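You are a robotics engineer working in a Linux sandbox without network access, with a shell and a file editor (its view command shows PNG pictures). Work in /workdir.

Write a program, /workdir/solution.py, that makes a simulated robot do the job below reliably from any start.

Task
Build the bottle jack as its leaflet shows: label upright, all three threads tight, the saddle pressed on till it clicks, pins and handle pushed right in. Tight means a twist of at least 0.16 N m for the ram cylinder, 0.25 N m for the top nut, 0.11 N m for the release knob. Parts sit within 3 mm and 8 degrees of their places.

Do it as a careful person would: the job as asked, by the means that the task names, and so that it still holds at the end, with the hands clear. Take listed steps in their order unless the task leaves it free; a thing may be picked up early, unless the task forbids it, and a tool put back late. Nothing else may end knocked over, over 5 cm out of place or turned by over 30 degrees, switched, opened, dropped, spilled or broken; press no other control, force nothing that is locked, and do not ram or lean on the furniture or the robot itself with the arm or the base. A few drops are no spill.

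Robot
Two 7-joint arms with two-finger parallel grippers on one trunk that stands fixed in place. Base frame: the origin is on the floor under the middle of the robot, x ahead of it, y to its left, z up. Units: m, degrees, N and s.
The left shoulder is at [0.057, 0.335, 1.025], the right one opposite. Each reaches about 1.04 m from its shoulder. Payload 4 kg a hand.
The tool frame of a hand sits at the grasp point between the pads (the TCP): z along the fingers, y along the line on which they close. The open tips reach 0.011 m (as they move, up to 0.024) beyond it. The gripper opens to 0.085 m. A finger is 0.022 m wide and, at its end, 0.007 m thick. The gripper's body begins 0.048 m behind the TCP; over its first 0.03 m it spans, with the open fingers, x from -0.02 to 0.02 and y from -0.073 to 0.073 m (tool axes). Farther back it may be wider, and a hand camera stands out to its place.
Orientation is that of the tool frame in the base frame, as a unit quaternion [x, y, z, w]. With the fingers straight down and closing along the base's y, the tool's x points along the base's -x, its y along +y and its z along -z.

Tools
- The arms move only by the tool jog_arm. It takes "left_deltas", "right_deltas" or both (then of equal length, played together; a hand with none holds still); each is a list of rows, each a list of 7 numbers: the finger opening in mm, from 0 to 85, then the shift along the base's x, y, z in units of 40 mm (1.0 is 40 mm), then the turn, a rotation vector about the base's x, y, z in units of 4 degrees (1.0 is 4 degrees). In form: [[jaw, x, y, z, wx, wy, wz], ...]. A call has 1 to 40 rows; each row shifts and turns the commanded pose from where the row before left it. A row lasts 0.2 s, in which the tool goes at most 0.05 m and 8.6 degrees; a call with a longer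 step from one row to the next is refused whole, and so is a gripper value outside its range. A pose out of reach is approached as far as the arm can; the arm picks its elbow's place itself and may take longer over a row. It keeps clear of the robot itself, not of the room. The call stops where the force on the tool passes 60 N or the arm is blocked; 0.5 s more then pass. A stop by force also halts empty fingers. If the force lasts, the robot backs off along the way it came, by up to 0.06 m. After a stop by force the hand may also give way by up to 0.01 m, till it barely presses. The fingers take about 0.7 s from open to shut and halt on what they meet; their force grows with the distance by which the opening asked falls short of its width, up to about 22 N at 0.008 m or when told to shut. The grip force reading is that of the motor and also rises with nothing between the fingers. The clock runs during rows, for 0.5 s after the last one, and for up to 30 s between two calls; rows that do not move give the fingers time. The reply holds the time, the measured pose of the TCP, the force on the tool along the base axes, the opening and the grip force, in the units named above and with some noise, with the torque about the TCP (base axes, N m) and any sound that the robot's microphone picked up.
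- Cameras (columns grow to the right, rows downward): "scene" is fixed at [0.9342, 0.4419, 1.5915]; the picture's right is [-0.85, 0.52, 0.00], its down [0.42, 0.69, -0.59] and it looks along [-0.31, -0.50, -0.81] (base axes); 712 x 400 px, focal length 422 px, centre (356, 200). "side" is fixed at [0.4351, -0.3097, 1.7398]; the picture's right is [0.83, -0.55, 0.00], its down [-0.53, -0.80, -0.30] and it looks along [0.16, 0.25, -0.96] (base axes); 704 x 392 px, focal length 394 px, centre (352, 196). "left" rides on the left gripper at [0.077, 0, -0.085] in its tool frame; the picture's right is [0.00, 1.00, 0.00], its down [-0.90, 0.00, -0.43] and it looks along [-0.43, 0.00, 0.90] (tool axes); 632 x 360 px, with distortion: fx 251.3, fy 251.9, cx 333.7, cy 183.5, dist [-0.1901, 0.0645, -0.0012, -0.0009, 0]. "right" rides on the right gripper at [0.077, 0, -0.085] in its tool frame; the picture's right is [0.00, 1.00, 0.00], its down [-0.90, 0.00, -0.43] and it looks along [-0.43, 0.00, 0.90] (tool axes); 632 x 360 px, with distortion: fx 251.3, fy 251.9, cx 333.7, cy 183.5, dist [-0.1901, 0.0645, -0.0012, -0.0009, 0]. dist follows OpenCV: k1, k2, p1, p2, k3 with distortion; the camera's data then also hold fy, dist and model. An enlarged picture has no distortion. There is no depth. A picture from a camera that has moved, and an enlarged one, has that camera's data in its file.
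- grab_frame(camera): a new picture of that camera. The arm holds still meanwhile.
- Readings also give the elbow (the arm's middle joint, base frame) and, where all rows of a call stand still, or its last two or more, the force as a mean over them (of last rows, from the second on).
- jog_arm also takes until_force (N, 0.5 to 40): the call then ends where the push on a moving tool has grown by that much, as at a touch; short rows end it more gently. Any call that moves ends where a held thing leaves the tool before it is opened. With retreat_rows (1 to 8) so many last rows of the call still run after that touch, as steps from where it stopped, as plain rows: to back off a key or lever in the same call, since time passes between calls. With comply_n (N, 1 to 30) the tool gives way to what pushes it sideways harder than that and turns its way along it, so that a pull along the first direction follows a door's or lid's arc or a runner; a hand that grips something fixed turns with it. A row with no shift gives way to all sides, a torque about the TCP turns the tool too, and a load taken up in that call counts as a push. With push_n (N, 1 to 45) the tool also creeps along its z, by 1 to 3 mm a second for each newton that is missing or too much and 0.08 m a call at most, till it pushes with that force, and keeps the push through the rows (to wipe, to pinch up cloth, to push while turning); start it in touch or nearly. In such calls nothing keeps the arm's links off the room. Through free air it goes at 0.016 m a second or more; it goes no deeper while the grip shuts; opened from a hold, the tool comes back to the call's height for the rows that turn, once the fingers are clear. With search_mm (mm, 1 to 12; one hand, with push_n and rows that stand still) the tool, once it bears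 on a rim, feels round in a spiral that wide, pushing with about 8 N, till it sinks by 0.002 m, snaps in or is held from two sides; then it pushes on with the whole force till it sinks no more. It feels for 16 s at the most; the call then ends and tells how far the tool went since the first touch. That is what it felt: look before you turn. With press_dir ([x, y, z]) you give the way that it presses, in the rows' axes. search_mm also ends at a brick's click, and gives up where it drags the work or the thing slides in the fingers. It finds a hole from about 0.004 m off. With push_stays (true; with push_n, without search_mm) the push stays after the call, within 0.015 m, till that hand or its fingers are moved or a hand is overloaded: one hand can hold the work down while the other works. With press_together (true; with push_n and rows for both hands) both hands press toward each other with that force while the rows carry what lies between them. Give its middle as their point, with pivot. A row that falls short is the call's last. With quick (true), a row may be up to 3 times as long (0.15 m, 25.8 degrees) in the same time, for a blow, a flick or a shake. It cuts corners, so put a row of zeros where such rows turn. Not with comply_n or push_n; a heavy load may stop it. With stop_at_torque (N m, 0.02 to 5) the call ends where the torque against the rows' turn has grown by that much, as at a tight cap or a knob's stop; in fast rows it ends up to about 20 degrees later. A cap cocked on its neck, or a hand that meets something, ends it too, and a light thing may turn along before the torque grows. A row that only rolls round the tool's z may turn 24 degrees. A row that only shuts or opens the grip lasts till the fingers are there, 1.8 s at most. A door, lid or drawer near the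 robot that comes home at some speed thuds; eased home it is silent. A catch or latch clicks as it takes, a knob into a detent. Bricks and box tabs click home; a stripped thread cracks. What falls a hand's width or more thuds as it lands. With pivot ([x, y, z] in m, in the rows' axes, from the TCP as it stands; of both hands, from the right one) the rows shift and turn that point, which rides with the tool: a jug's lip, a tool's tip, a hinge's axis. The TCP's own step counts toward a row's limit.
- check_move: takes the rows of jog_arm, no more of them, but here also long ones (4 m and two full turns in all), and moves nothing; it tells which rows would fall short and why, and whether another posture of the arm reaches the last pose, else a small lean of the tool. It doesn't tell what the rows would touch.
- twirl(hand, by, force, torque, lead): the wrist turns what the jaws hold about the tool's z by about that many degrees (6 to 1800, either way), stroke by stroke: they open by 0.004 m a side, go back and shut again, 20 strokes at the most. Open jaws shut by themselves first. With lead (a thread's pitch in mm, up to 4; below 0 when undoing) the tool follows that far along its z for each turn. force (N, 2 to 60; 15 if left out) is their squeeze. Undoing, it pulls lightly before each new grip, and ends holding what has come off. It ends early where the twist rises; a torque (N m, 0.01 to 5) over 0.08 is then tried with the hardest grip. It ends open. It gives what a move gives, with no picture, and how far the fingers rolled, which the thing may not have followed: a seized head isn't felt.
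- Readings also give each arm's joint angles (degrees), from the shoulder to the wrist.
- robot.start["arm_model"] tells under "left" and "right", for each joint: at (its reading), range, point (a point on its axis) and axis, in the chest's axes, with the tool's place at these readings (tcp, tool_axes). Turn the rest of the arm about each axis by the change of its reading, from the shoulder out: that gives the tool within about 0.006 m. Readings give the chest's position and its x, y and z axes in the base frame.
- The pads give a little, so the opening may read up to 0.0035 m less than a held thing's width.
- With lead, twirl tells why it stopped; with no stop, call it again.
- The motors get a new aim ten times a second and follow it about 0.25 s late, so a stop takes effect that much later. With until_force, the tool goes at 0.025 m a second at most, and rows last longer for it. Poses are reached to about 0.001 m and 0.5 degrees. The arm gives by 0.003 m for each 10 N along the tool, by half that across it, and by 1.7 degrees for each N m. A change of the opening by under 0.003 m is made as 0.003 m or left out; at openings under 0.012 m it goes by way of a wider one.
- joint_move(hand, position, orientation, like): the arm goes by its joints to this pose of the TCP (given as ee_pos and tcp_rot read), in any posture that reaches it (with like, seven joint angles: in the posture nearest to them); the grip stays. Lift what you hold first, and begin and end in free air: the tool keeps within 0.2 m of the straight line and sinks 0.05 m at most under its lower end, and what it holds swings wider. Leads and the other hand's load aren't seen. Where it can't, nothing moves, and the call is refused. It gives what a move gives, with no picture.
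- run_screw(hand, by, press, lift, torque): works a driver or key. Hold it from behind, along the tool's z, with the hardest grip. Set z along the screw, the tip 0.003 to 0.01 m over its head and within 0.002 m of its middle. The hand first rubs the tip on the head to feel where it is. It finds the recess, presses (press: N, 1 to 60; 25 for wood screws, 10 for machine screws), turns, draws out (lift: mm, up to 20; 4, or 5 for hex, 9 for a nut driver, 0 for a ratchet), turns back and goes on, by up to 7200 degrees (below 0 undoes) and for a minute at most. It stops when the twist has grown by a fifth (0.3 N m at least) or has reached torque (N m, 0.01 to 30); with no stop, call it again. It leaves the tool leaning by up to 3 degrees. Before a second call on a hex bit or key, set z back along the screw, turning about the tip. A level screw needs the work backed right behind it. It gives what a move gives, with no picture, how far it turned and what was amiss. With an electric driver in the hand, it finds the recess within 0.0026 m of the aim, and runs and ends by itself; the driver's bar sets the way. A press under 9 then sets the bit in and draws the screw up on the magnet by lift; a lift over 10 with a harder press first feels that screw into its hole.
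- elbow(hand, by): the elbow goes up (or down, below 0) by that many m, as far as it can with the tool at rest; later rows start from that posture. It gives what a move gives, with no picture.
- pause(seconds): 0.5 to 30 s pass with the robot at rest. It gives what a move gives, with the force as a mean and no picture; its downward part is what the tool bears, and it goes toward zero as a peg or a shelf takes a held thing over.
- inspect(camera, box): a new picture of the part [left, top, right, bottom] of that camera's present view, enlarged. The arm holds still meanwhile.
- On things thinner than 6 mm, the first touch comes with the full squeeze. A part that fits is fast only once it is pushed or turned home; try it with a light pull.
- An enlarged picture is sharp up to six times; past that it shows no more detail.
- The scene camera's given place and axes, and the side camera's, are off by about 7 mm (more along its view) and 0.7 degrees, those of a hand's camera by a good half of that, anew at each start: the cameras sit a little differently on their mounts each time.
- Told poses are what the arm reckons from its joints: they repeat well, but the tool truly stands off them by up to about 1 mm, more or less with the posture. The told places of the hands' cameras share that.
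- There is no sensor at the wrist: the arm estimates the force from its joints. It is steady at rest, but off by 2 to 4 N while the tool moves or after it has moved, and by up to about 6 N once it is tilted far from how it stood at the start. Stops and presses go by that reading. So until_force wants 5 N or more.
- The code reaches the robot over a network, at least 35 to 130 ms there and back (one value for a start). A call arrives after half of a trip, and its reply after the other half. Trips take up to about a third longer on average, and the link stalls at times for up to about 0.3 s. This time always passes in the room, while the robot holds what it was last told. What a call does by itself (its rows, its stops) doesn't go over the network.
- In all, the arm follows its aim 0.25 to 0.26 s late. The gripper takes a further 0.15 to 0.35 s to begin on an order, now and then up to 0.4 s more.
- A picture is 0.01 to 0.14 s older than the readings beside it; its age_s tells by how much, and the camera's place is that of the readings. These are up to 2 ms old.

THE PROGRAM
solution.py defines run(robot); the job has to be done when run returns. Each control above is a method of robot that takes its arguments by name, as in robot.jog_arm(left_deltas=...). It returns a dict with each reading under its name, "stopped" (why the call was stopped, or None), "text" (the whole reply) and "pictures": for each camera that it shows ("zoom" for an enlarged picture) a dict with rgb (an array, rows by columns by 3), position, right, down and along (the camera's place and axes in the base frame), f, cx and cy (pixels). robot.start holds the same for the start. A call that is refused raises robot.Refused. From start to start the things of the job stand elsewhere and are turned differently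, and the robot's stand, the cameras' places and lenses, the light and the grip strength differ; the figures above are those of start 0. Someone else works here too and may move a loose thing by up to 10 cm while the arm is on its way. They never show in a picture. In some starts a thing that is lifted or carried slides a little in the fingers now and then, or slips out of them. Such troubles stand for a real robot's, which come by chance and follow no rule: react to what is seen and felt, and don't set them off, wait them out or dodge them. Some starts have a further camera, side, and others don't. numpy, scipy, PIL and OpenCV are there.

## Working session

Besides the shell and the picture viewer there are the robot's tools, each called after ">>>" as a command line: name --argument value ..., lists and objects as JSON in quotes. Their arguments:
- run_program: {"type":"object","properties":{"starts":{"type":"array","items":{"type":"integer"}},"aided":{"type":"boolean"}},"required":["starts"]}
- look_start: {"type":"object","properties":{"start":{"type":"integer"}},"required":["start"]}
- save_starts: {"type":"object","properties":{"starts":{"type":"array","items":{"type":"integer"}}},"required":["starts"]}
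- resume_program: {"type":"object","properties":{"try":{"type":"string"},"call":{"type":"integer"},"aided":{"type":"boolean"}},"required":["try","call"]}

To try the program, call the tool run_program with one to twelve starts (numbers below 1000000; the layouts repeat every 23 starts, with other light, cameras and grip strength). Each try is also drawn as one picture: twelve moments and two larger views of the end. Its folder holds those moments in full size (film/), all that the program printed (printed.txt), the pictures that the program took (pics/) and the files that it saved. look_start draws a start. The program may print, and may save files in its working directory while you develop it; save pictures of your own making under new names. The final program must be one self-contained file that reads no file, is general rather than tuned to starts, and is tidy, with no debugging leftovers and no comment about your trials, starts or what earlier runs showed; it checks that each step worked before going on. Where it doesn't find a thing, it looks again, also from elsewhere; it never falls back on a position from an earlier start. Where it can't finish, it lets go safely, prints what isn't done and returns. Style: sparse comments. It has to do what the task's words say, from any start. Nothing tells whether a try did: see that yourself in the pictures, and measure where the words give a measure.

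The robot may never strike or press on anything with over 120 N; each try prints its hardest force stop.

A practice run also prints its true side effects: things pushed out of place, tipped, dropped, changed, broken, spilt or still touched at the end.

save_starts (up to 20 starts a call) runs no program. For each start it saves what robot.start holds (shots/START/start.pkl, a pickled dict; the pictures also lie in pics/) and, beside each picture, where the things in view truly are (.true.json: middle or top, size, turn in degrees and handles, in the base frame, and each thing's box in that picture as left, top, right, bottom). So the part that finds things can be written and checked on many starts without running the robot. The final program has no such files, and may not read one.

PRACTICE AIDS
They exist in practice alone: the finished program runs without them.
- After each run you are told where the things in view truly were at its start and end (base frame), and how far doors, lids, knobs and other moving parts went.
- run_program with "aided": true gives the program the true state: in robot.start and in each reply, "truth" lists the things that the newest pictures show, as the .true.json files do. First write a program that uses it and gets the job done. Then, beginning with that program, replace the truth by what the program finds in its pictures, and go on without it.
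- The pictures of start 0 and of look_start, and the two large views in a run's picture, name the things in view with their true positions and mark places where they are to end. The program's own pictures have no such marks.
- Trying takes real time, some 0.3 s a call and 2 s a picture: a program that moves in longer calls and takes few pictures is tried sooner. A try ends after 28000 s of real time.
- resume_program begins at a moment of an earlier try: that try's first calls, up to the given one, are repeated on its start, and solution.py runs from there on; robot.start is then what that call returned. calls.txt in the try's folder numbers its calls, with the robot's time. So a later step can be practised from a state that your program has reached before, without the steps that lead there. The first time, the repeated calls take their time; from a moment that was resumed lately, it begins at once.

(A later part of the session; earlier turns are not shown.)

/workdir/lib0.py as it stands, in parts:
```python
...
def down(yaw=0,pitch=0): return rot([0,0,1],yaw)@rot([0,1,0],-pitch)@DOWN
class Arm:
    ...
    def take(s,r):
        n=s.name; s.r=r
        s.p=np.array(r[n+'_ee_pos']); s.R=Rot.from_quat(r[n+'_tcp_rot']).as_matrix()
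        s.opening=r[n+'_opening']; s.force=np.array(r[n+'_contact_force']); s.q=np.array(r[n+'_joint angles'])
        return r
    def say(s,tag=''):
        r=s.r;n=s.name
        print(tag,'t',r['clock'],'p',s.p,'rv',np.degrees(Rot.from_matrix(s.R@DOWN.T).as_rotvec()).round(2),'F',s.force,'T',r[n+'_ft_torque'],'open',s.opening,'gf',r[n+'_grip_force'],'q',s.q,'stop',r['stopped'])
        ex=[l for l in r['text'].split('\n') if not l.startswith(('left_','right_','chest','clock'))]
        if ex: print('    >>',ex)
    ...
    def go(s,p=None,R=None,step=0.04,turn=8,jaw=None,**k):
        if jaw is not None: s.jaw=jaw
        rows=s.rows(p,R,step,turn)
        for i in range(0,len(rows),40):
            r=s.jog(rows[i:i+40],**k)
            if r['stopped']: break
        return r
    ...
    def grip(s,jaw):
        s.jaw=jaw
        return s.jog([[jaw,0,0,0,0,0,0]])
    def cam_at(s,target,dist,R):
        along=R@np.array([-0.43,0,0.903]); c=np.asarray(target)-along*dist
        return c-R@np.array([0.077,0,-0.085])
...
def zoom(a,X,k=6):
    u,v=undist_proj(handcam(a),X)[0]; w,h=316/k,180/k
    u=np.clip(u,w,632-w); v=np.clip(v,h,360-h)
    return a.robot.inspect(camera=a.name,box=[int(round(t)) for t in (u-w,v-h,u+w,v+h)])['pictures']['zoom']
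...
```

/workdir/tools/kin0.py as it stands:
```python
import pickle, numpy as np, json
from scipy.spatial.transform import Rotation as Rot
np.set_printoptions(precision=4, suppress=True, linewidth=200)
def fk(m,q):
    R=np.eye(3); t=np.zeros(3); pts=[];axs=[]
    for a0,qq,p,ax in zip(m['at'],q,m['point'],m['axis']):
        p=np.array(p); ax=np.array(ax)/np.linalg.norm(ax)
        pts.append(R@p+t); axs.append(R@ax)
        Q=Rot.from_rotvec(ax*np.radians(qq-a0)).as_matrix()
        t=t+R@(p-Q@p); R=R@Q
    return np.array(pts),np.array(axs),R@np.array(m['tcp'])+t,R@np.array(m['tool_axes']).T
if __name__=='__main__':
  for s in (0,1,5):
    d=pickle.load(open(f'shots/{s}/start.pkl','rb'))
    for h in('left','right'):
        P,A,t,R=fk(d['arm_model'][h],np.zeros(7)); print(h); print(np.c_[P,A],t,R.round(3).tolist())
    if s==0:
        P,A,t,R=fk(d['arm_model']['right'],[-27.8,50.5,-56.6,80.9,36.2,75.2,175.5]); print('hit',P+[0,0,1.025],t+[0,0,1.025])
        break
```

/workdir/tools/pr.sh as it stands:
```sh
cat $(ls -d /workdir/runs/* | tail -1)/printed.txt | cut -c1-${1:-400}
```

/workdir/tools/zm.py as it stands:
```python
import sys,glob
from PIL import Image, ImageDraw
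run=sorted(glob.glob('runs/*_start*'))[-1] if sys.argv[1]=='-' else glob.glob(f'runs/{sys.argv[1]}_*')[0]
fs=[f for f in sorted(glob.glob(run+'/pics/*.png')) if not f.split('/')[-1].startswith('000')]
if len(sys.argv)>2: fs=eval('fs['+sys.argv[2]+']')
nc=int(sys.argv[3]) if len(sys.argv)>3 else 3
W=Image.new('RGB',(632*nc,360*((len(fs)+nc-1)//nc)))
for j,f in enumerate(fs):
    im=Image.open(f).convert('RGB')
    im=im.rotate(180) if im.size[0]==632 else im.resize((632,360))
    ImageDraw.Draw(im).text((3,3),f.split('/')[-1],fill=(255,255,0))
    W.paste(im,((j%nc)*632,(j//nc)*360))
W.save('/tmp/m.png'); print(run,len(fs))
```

```bash
cd /workdir; tools/pr.sh | head -24; python3 tools/zm.py -
```

```text
start t 0.0 [ 0.4568 -0.2947  1.0457] [ 0.  -0.1 -0.1] F [0. 0. 0.] T [0.0, 0.0, 0.0] o 0.0853 q [-44.4  36.7 -85.9  90.2  36.7  87.3 137.5] el [0.2279, -0.5109, 1.3659] 
zero t 1.0 [ 0.4568 -0.2946  1.0457] [ 0.  -0.1 -0.1] F [0.  0.1 0. ] T [0.0, -0.01, 0.0] o 0.0853 q [-44.4  36.7 -85.9  90.2  36.7  87.3 137.5] el [0.2279, -0.5109, 1.3659] 
zero t 2.0 [ 0.4569 -0.2946  1.0457] [ 0.  -0.1 -0.1] F [0. 0. 0.] T [0.02, 0.0, 0.0] o 0.0853 q [-44.4  36.7 -85.9  90.2  36.7  87.3 137.5] el [0.2279, -0.5109, 1.3659] 
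zero t 3.0 [ 0.4568 -0.2946  1.0457] [ 0.  -0.1 -0.1] F [0. 0. 0.] T [0.0, -0.01, 0.01] o 0.0853 q [-44.4  36.7 -85.9  90.2  36.7  87.3 137.5] el [0.2279, -0.5109, 1.3659] 
half mm t 3.8 [ 0.4568 -0.2946  1.0457] [ 0.  -0.1 -0.1] F [0. 0. 0.] T [0.0, -0.02, 0.0] o 0.0853 q [-44.4  36.7 -85.9  90.2  36.7  87.3 137.5] el [0.2279, -0.5109, 1.3659] 
half mm t 4.6 [ 0.457  -0.2945  1.0468] [ 0.  -0.1 -0.1] F [ 0.   0.4 -0.8] T [-0.08, 0.04, 0.0] o 0.0853 q [-44.4  36.7 -85.9  90.   36.6  87.5 137.6] el [0.228, -0.51, 1.366] 
half mm t 5.4 [ 0.457  -0.2945  1.0468] [ 0.  -0.1 -0.1] F [ 0.   0.4 -0.8] T [-0.08, 0.04, 0.01] o 0.0853 q [-44.4  36.7 -85.9  90.   36.6  87.5 137.6] el [0.228, -0.51, 1.366] 
half mm t 6.2 [ 0.4571 -0.2944  1.0478] [ 0.  -0.1 -0.1] F [-0.1  0.2 -0.8] T [-0.06, 0.02, 0.0] o 0.0853 q [-44.4  36.6 -86.   89.9  36.6  87.6 137.6] el [0.228, -0.51, 1.366] 
elbow up t 8.9 [ 0.457  -0.2944  1.0479] [ 0.   0.  -0.1] F [ 0.2  0.5 -1.5] T [-0.21, 0.09, 0.06] o 0.0853 q [-17.7  15.2 -29.5  90.6   7.6  76.1 167.2] el [0.16, -0.3681, 1.432] ['right hand out of reach, approached as far as the arm can: row 1']
jog t 10.5 [ 0.5506 -0.2997  0.9496] [0.  0.1 0. ] F [ 1.5 -0.6  0.7] T [-0.05, 0.16, 0.0] o 0.0853 q [-13.1  32.2 -26.6  84.7  15.   66.7 164. ] el [0.2751, -0.3861, 1.382] 
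jog t 11.9 [ 0.4491 -0.3005  0.95  ] [ -0.1  -0.3 -29.9] F [ 1.7 -0.4 -0.6] T [0.08, 0.37, -0.03] o 0.0853 q [-12.6  18.6 -22.1 104.6   8.5  58.  137.2] el [0.1881, -0.3649, 1.424] 
jog t 14.1 [ 0.6008 -0.0987  0.9498] [  0.1   0.3 -90.1] F [ 0.3 -1.6 -0.5] T [0.08, 0.05, 0.05] o 0.0853 q [19.8 42.6 -6.5 61.6  4.2 75.9 64.3] el [0.3289, -0.2388, 1.3351] 
jog t 17.5 [ 0.5993 -0.1004  0.9504] [  0.  -45.    0.2] F [ 2.8 -0.7 -0.7] T [0.16, 0.41, 0.05] o 0.0853 q [ 46.4  26.1  14.9 112.6  79.3  17.8  72.5] el [0.1929, -0.1992, 1.4023] 
jog t 20.8 [ 0.4295 -0.1659  1.0899] [ 0.1 -0.1 -0.3] F [-0.1  0.  -0.4] T [-0.18, 0.1, 0.14] o 0.0853 q [ -3.8  16.  -37.3  83.1   9.7  84.  146.3] el [0.1721, -0.3441, 1.43] 
jog t 23.3 [ 0.5499 -0.2988  0.9504] [-0.1 -0.1  0.2] F [ 1.2 -1.5 -1.1] T [0.06, 0.12, 0.01] o 0.0853 q [-15.5  32.8 -31.1  84.9  17.8  67.1 161.7] el [0.2761, -0.396, 1.3802] 
jog t 25.5 [ 0.4499 -0.3005  0.9494] [ -0.1   0.2 -29.7] F [ 0.7 -0.9 -0.7] T [0.18, 0.16, 0.03] o 0.0853 q [-16.1  19.8 -26.7 104.   10.3  58.8 135.7] el [0.1929, -0.3749, 1.4222] 
jog t 27.8 [ 0.6002 -0.0999  0.9502] [ -0.   -0.  -90.3] F [ 0.2 -1.8  0. ] T [0.13, 0.1, -0.03] o 0.0853 q [ 17.8  42.9 -11.1  61.6   7.8  76.2  61.9] el [0.3331, -0.2479, 1.3341] 
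jog t 31.0 [ 0.6003 -0.0997  0.9508] [  0.2 -44.9   0.1] F [2.5 0.3 0.1] T [0.0, 0.48, -0.04] o 0.0853 q [ 40.5  25.9   7.1 112.1  81.2  20.9  71.8] el [0.2041, -0.214, 1.4031] 
jog t 33.6 [ 0.4287 -0.1647  1.09  ] [ 0.  -0.3  0.3] F [-0.1 -0.1 -0.1] T [-0.01, -0.03, 0.1] o 0.0853 q [ -7.5  16.9 -43.3  83.2  11.7  84.2 144.7] el [0.1761, -0.3532, 1.4289] 
[30, 40, 20, 90, -20, 60, 0] [ 0.5071 -0.157   0.8479]
jm t 41.6 [ 0.5072 -0.1564  0.8475] [ -11.2    5.  -176.9] F [-0.2 -0.5  0. ] T [-0.07, 0.07, 0.05] o 0.0853 q [ 29.3  39.9  19.   90.1 -19.5  59.7  -0.1] el [0.2991, -0.2021, 1.3461] 
[30, 40, 20, 90, -20, 60, -150] [ 0.5071 -0.1571  0.8479]
jm t 49.9 [ 0.5073 -0.1564  0.8476] [ 4.9  6.2 32.4] F [-0.1 -0.9 -1.6] T [0.11, 0.1, -0.04] o 0.0853 q [  30.7   40.1   21.1   90.1  -20.8   60.  -149.3] el [0.2971, -0.1958, 1.3451] 
[20, 45, 0, 100, 0, -50, 100] [ 0.7982 -0.0599  1.0377]
runs/006_start15 5
```

View /tmp/m.png

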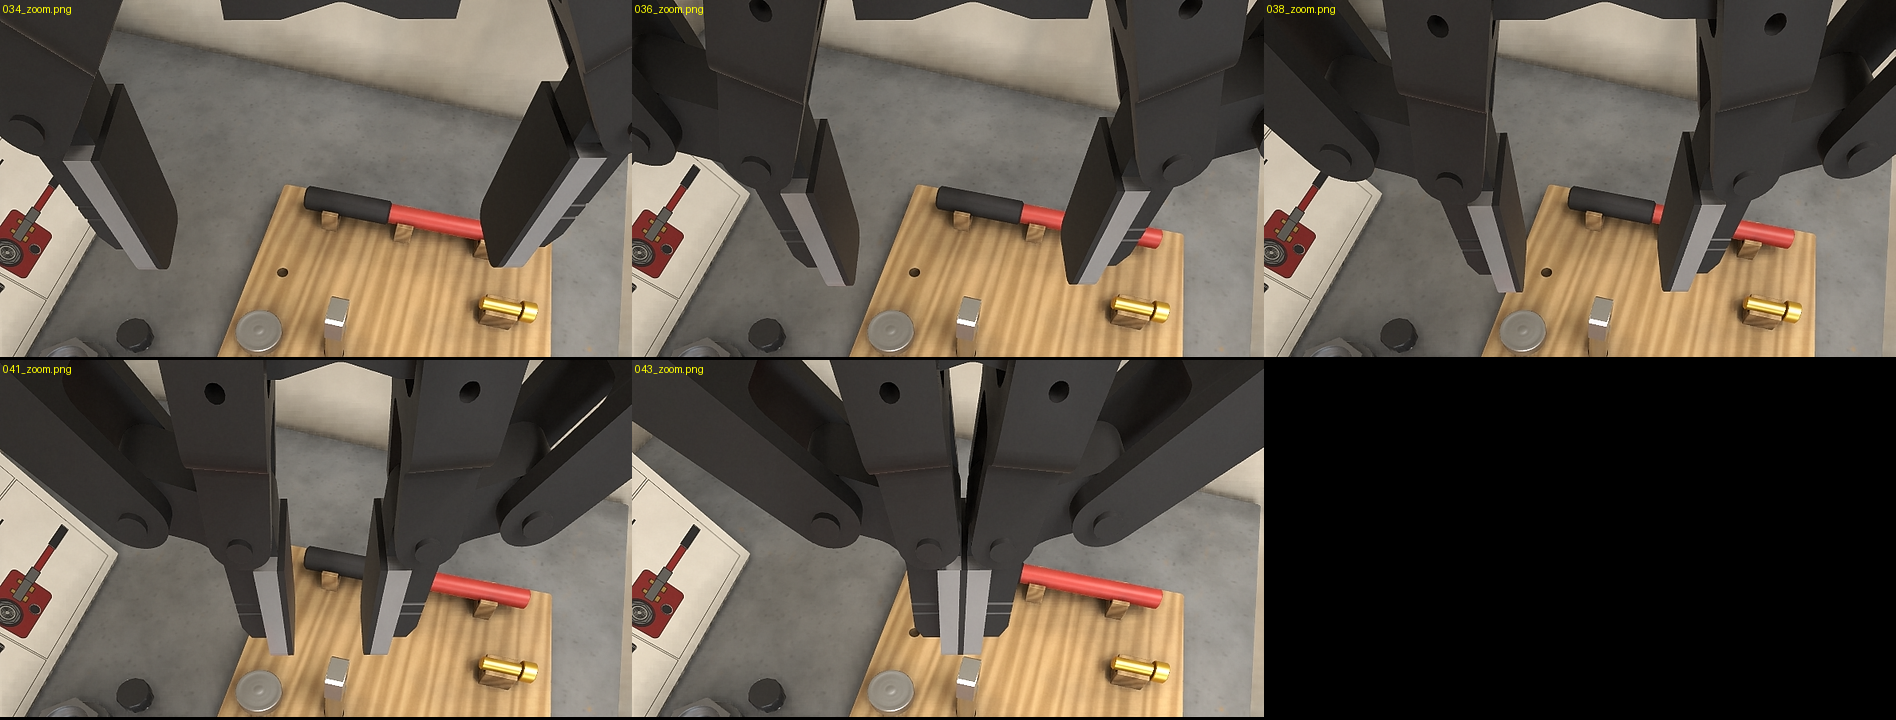

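```bash
cd /workdir; python3 - <<'EOF'
import pickle,numpy as np
from scipy.spatial.transform import Rotation as Rot
np.set_printoptions(precision=4, suppress=True, linewidth=200)
for s in range(6):
    d=pickle.load(open(f'shots/{s}/start.pkl','rb'))
    for h in('left','right'):
        R=Rot.from_quat(d[h+'_tcp_rot']).as_matrix(); p=d['pictures'][h]
        print(s,h,R.T@(p['position']-d[h+'_ee_pos']),R.T@p['along'],R.T@p['right'],p['f'],p['cx'],p['cy'])
EOF
cat > /tmp/e.py <<'EOF'
import time
def run(robot):
    t0=time.time()
    L=Arm(robot,'left'); A=Arm(robot,'right'); log=[]
    def keep(a,tag,pic): log.append(dict(tag=tag,hand=a.name,p=a.p,R=a.R,w=a.opening,q=a.q,pic=pic))
    def view(a,tag,X,dist,R,k,more=()):
        p=a.cam_at(X,dist,R)+R@np.array([-0.9,0,-0.43])*0.12*dist
        if a.p[2]<0.96: a.go([a.p[0],a.p[1],0.97])
        r=a.go([p[0],p[1],max(p[2],0.97)],R)
        if p[2]<0.97: a.go(p,R)
        a.say(tag); keep(a,tag,zoom(a,X,k))
        for t,Y,kk in more: keep(a,t,zoom(a,Y,kk))
    A.take(robot.elbow(hand='right',by=0.2))
    for a in (A,L):
        for j in (85,50,20,85):
            a.grip(j); keep(a,'pads',robot.inspect(camera=a.name,box=[190,205,478,360])['pictures']['zoom'])
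    L.go([0.4,0.4,1.05])
    B=[0.589,-0.04,0.78]
    for R in (down(0,0),down(0,35),down(-90,0),down(-180,0),down(-45,20)):
        view(A,'base',B,0.27,R,2.8,[('socket',[0.606,-0.004,0.765],6),('knob',[0.62,-0.142,0.755],6),('cyl',[0.706,-0.113,0.756],3.5),('tank',[0.697,0.04,0.79],3)])
    for R in (down(0,0),down(-80,0),down(0,35)):
        view(A,'board2',[0.534,-0.292,0.77],0.3,R,1.8,[('plunger',[0.575,-0.228,0.79],5),('saddle',[0.635,-0.23,0.76],6),('pins',[0.452,-0.256,0.775],4),('handle',[0.532,-0.357,0.778],2.6),('nut',[0.47,-0.123,0.753],5)])
    A.go([0.4,-0.3,1.05],down(0,0))
    for R in (down(0,0),down(-90,0),down(0,35)):
        view(L,'board1',[0.60,0.203,0.78],0.33,R,1.7,[('ram',[0.63,0.255,0.84],2.5),('ramtop',[0.63,0.255,0.895],6),('oring',[0.53,0.159,0.769],6),('wiper',[0.542,0.254,0.769],6)])
    for R in (down(0,0),down(-70,20),down(-110,20)):
        view(L,'lever',[0.395,0.041,0.753],0.24,R,4)
    pickle.dump(log,open('log.pkl','wb'))
    print('real',time.time()-t0,len(log))
EOF
cat lib0.py /tmp/e.py > solution.py
```

```text
0 left [ 0.0772  0.0006 -0.0833] [-0.4305  0.0021  0.9026] [ 0.0002  1.     -0.0023] 251.3 333.7 183.5
0 right [ 0.0762  0.001  -0.0844] [-0.4319  0.0006  0.9019] [-0.0011  1.     -0.0012] 251.3 333.7 183.5
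1 left [ 0.0766  0.0004 -0.0837] [-0.4296  0.0009  0.903 ] [ 0.0009  1.     -0.0007] 251.3 333.7 183.5
1 right [ 0.076   0.0005 -0.0844] [-0.4297  0.0003  0.903 ] [-0.0001  1.     -0.0004] 251.3 333.7 183.5
2 left [ 0.0771 -0.0007 -0.0833] [-0.4306  0.0002  0.9025] [ 0.0001  1.     -0.0003] 251.3 333.7 183.5
2 right [ 0.0775 -0.0001 -0.0844] [-0.4309  0.0003  0.9024] [-0.0001  1.     -0.0003] 251.3 333.7 183.5
3 left [ 0.0765 -0.0006 -0.0833] [-0.4311 -0.0009  0.9024] [-0.0006  1.      0.0007] 251.3 333.7 183.5
3 right [ 0.0772 -0.0007 -0.0846] [-0.4306 -0.001   0.9025] [-0.0007  1.      0.0007] 251.3 333.7 183.5
4 left [ 0.0773  0.0003 -0.0836] [-0.4299 -0.0001  0.9028] [-0.0007  1.     -0.0002] 251.3 333.7 183.5
4 right [ 0.077   0.0005 -0.0845] [-0.4299  0.      0.9029] [-0.0004  1.     -0.0001] 251.3 333.7 183.5
5 left [ 0.0779 -0.0004 -0.0834] [-0.4307  0.0022  0.9025] [ 0.002   1.     -0.0014] 251.3 333.7 183.5
5 right [ 0.0773  0.0005 -0.0846] [-0.4306  0.0018  0.9026] [ 0.002  1.    -0.001] 251.3 333.7 183.5
```

>>> run_program --starts '[14]'

```text
start 14: the program ran to its end; ended at 83 s after 112 calls; force stops 0; side effects: none; picture: runs/007_start14/film.png
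truly, at the start (base frame, m): tank o-ring middle [0.53, 0.159, 0.769], turned -90.0 degrees; oil tank middle [0.697, 0.04, 0.79], turned -44.0 degrees; jack ram middle [0.63, 0.255, 0.82], turned -90.0 degrees; wiper ring middle [0.542, 0.254, 0.769], turned -90.0 degrees; pump plunger middle [0.575, -0.228, 0.786], turned -92.0 degrees; pump lever middle [0.395, 0.041, 0.753], turned 146.0 degrees; clevis pin middle [0.453, -0.227, 0.775], turned -92.0 degrees; clevis pin middle [0.451, -0.285, 0.775], turned -92.0 degrees; jack handle middle [0.532, -0.357, 0.778], turned -2.0 degrees; ram cylinder middle [0.706, -0.113, 0.756], turned -48.0 degrees; top nut middle [0.47, -0.123, 0.753], turned -128.0 degrees; jack saddle middle [0.635, -0.23, 0.758], turned -92.0 degrees; release knob middle [0.62, -0.142, 0.753], turned 12.0 degrees; jack parts board middle [0.622, 0.203, 0.755], turned -90.0 degrees; jack parts board middle [0.534, -0.292, 0.759], turned -92.0 degrees; jack base middle [0.589, -0.04, 0.788], turned -90.0 degrees
truly, at the end (base frame, m): tank o-ring middle [0.53, 0.159, 0.769], turned -90.0 degrees; oil tank middle [0.697, 0.04, 0.79], turned -44.0 degrees; jack ram middle [0.63, 0.255, 0.82], turned -90.0 degrees; wiper ring middle [0.542, 0.254, 0.769], turned -90.0 degrees; pump plunger middle [0.575, -0.228, 0.786], turned -92.0 degrees; pump lever middle [0.395, 0.041, 0.753], turned 146.0 degrees; clevis pin middle [0.453, -0.227, 0.775], turned -92.0 degrees; clevis pin middle [0.451, -0.285, 0.775], turned -92.0 degrees; jack handle middle [0.532, -0.357, 0.778], turned -2.0 degrees; ram cylinder middle [0.706, -0.113, 0.756], turned -48.0 degrees; top nut middle [0.47, -0.123, 0.753], turned -128.0 degrees; jack saddle middle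 [0.635, -0.23, 0.758], turned -92.0 degrees; release knob middle [0.62, -0.142, 0.753], turned 12.0 degrees; jack base middle [0.589, -0.04, 0.788], turned -90.0 degrees; jack parts board middle [0.622, 0.203, 0.755], turned -90.0 degrees; jack parts board middle [0.534, -0.292, 0.759], turned -92.0 degrees
, -0.176, 1.3211] 
base t 33.3 [ 0.5987 -0.0402  0.9527] [  -0.4   -0.4 -179.9] F [ 0.1  0.1 -1.2] T [0.1, 0.01, 0.19] o 0.0851 q [ 38.6  47.1  25.4  54.5 -18.4  81.9 -17.9] el [0.3061, -0.141, 1.3091] 
base t 39.8 [0.5414 0.0077 0.9394] [ -7.7 -18.9 -44.5] F [-1.3  1.8 -0.8] T [-0.32, -0.2, 0.11] o 0.0851 q [48.1 42.2  5.7 67.6 17.1 70.7 85.4] el [0.253, -0.1231, 1.336] 
board2 t 43.5 [ 0.5132 -0.2914  0.9709] [ 0.  -0.5  0.3] F [ 0.1  0.3 -0.2] T [-0.01, 0.05, -0.17] o 0.0851 q [-18.   27.4 -34.2  90.3  16.5  66.9 160.7] el [0.2391, -0.395, 1.4001] 
board2 t 47.2 [ 0.5316 -0.2732  0.971 ] [  0.    0.2 -80.2] F [-0.6  0.6 -1.1] T [-0.18, -0.38, 0.08] o 0.0851 q [ -3.2  27.3 -15.1  86.    7.2  67.8  86.8] el [0.251, -0.346, 1.3989] 
board2 t 52.7 [ 0.4023 -0.2915  0.9414] [  0.1 -34.7  -0.1] F [-0.4  1.5  0.9] T [-0.21, -0.07, -0.06] o 0.0851 q [-26.9  -2.4 -37.3 144.4  54.    5.7 116.6] el [0.038, -0.326, 1.445] ['right hand out of reach, approached as far as the arm can: row 2 (row 2: joint 4 at its end (1 is at the shoulder); short by 0.018 m and 0.0 degrees)']
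board1 t 60.5 [0.5706 0.2026 1.0094] [0.2 0.2 0.1] F [-1.8  2.   0.8] T [-0.35, -0.1, -0.15] o 0.0851 q [-11.6  40.6 -52.4  69.1  31.3  84.4 143.5] el [0.3229, 0.392, 1.347] 
board1 t 63.8 [0.5861 0.2204 1.0096] [ -0.1  -0.2 -52.2] F [-0.2  1.9 -0.9] T [-0.32, 0.04, -0.01] o 0.0851 q [ -16.1   70.9 -112.5   66.6   79.8  117.4  175.3] el [0.436, 0.4531, 1.1681] ['left hand out of reach, approached as far as the arm can: row 8 (row 8: joint 6, 7 at its end (1 is at the shoulder); short by 0.005 m and 8.0 degrees)']
board1 t 67.8 [0.4442 0.2016 0.9516] [ -0.2 -34.8  -0.3] F [1.6 2.1 0.1] T [-0.4, 0.32, -0.19] o 0.0851 q [-33.2  32.6 -89.3 132.5  83.2  57.6  73.7] el [0.239, 0.461, 1.3831] 
lever t 72.9 [0.3952 0.0404 0.8968] [0.1 0.2 0. ] F [-0.6  0.2  0.6] T [-0.12, -0.08, -0.09] o 0.0851 q [ -0.7  52.6 -76.8  98.4  53.2  74.5  92. ] el [0.3899, 0.3441, 1.2851] 
lever t 78.8 [0.3772 0.0873 0.8881] [-12.3 -17.5 -69.6] F [0.8 2.2 0.9] T [-0.39, 0.27, -0.01] o 0.0851 q [ -23.5   66.2 -100.4  123.6   75.5   68.   146.6] el [0.4049, 0.4951, 1.2] 
lever t 83.0 [0.4015 0.087  0.966 ] [-17.1 -14.7 -98.3] F [0.1 1.4 1.5] T [-0.16, 0.0, -0.11] o 0.0851 q [  -6.3   90.7 -138.9  105.2   76.6  117.2  175.4] el [0.476, 0.393, 1.024] ['left hand out of reach, approached as far as the arm can: row 1 (row 1: joint 6, 7 at its end (1 is at the shoulder); short by 0.024 m and 3.0 degrees)']
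real 63.10417175292969 69
```

```bash
cd /workdir; ls $(ls -d runs/* | tail -1)
```

```text
calls.txt
film
film.png
log.pkl
pics
printed.txt
solution.py
```

```bash
cd /workdir; python3 - <<'EOF'
import pickle,numpy as np,sys
sys.path.insert(0,'tools')
from kin0 import fk
from scipy.spatial.transform import Rotation as Rot
np.set_printoptions(precision=4, suppress=True, linewidth=200)
log=pickle.load(open('runs/007_start14/log.pkl','rb'))
d=pickle.load(open('shots/14/start.pkl','rb'))
last=None
for i,e in enumerate(log):
    if last is not None and np.allclose(last,e['p'],atol=1e-3): continue
    last=e['p']; R=e['R']; p=e['pic']
    _,_,t,Rk=fk(d['arm_model'][e['hand']],e['q'])
    print(i,e['tag'],e['hand'],(1e3*R.T@(p['position']-e['p'])).round(1),R.T@p['along'],(R.T@p['right'])[[0,2]],'base',(1e3*(p['position']-e['p']-R@[0.077,0,-0.0845])).round(1),'fk',(1e3*(t+[0,0,1.0248]-e['p'])).round(1))
EOF
```

```text
0 pads right [ 76.9   0.5 -84.8] [-0.4303  0.0006  0.9027] [ 0.0007 -0.0003] base [0.1 0.5 0.3] fk [-0.1 -0.6 -0.4]
4 pads left [ 77.5   0.2 -83.5] [-0.4301  0.      0.9028] [0.0008 0.0003] base [-0.5  0.2 -1. ] fk [ 0.  -0.3 -0.2]
8 base right [ 77.    0.6 -84.3] [-0.4302  0.0001  0.9028] [0.0004 0.0001] base [-0.   0.6 -0.2] fk [ 0.  -0.4 -0.1]
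13 base right [ 77.4   0.7 -84.8] [-0.4307  0.002   0.9025] [ 0.0001 -0.0021] base [-0.5  0.7  0.1] fk [0.2 0.4 0.6]
18 base right [ 77.2   0.1 -84.4] [-0.4303 -0.0009  0.9026] [-0.0007  0.0007] base [ 0.1  0.2 -0.1] fk [-0.2  0.7 -0.2]
23 base right [ 76.8  -0.7 -84.2] [-0.4291 -0.0014  0.9032] [-0.      0.0015] base [-0.2  0.7 -0.3] fk [ 0.6 -0.  -0.1]
28 base right [ 77.7   0.2 -84.2] [-0.4309 -0.0001  0.9024] [0.0008 0.0005] base [-0.3  0.5 -0.5] fk [ 0.2 -0.1 -0.3]
33 board2 right [ 76.4   0.4 -84.3] [-0.4297 -0.0032  0.9031] [-0.0028  0.0023] base [ 0.6  0.4 -0.2] fk [ 0.5 -0.7  0.2]
39 board2 right [ 77.3   0.1 -84.5] [-0.4297 -0.0001  0.903 ] [0.001  0.0005] base [ 0.1  0.3 -0. ] fk [0.4 0.4 0.4]
45 board2 right [ 77.2   0.7 -84.5] [-0.4316 -0.0005  0.902 ] [-0.0002  0.0004] base [-0.1  0.7 -0.1] fk [-0.4  0.3 -0.5]
51 board1 left [ 77.7   0.4 -83.5] [-0.4315 -0.0006  0.9021] [0.0007 0.001 ] base [-0.7  0.4 -1. ] fk [ 0.3 -0.5  0.5]
56 board1 left [ 77.2  -0.3 -83.8] [-0.4289  0.0008  0.9033] [ 0.0009 -0.0004] base [-0.4 -0.  -0.7] fk [ 0.   0.7 -0.2]
61 board1 left [ 78.    0.4 -83.8] [-0.4304  0.0009  0.9026] [-0.0001 -0.0011] base [-0.4  0.4 -1.1] fk [-0.3 -0.6 -0.1]
66 lever left [ 77.4   0.5 -83.5] [-0.4313 -0.0011  0.9022] [0.0001 0.0013] base [-0.4  0.5 -1. ] fk [ 0.3 -0.  -0.3]
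67 lever left [ 77.9  -0.2 -84.2] [-0.4297 -0.0007  0.9029] [0.0001 0.0007] base [-0.4  0.6 -0.6] fk [ 0.1 -0.2  0.3]
68 lever left [ 77.4  -0.5 -83.9] [-0.4289  0.0004  0.9034] [ 0.0004 -0.0003] base [-0.5  0.2 -0.7] fk [0.1 0.1 0.5]
```

```bash
cd /workdir; python3 - <<'EOF'
import pickle,numpy as np
from PIL import Image,ImageDraw
log=pickle.load(open('runs/007_start14/log.pkl','rb'))
def sheet(idx,out,nc=3):
    W=Image.new('RGB',(632*nc,360*((len(idx)+nc-1)//nc)))
    for j,i in enumerate(idx):
        im=Image.fromarray(log[i]['pic']['rgb']).rotate(180); ImageDraw.Draw(im).text((3,3),f"{i} {log[i]['tag']}",fill=(255,255,0))
        W.paste(im,((j%nc)*632,(j//nc)*360))
    W.save(out)
sheet([1,9,14,11,16,17,34,47,44,53,54,55,60,62,66],'/tmp/m.png')
EOF
```

```text
(no output)
```

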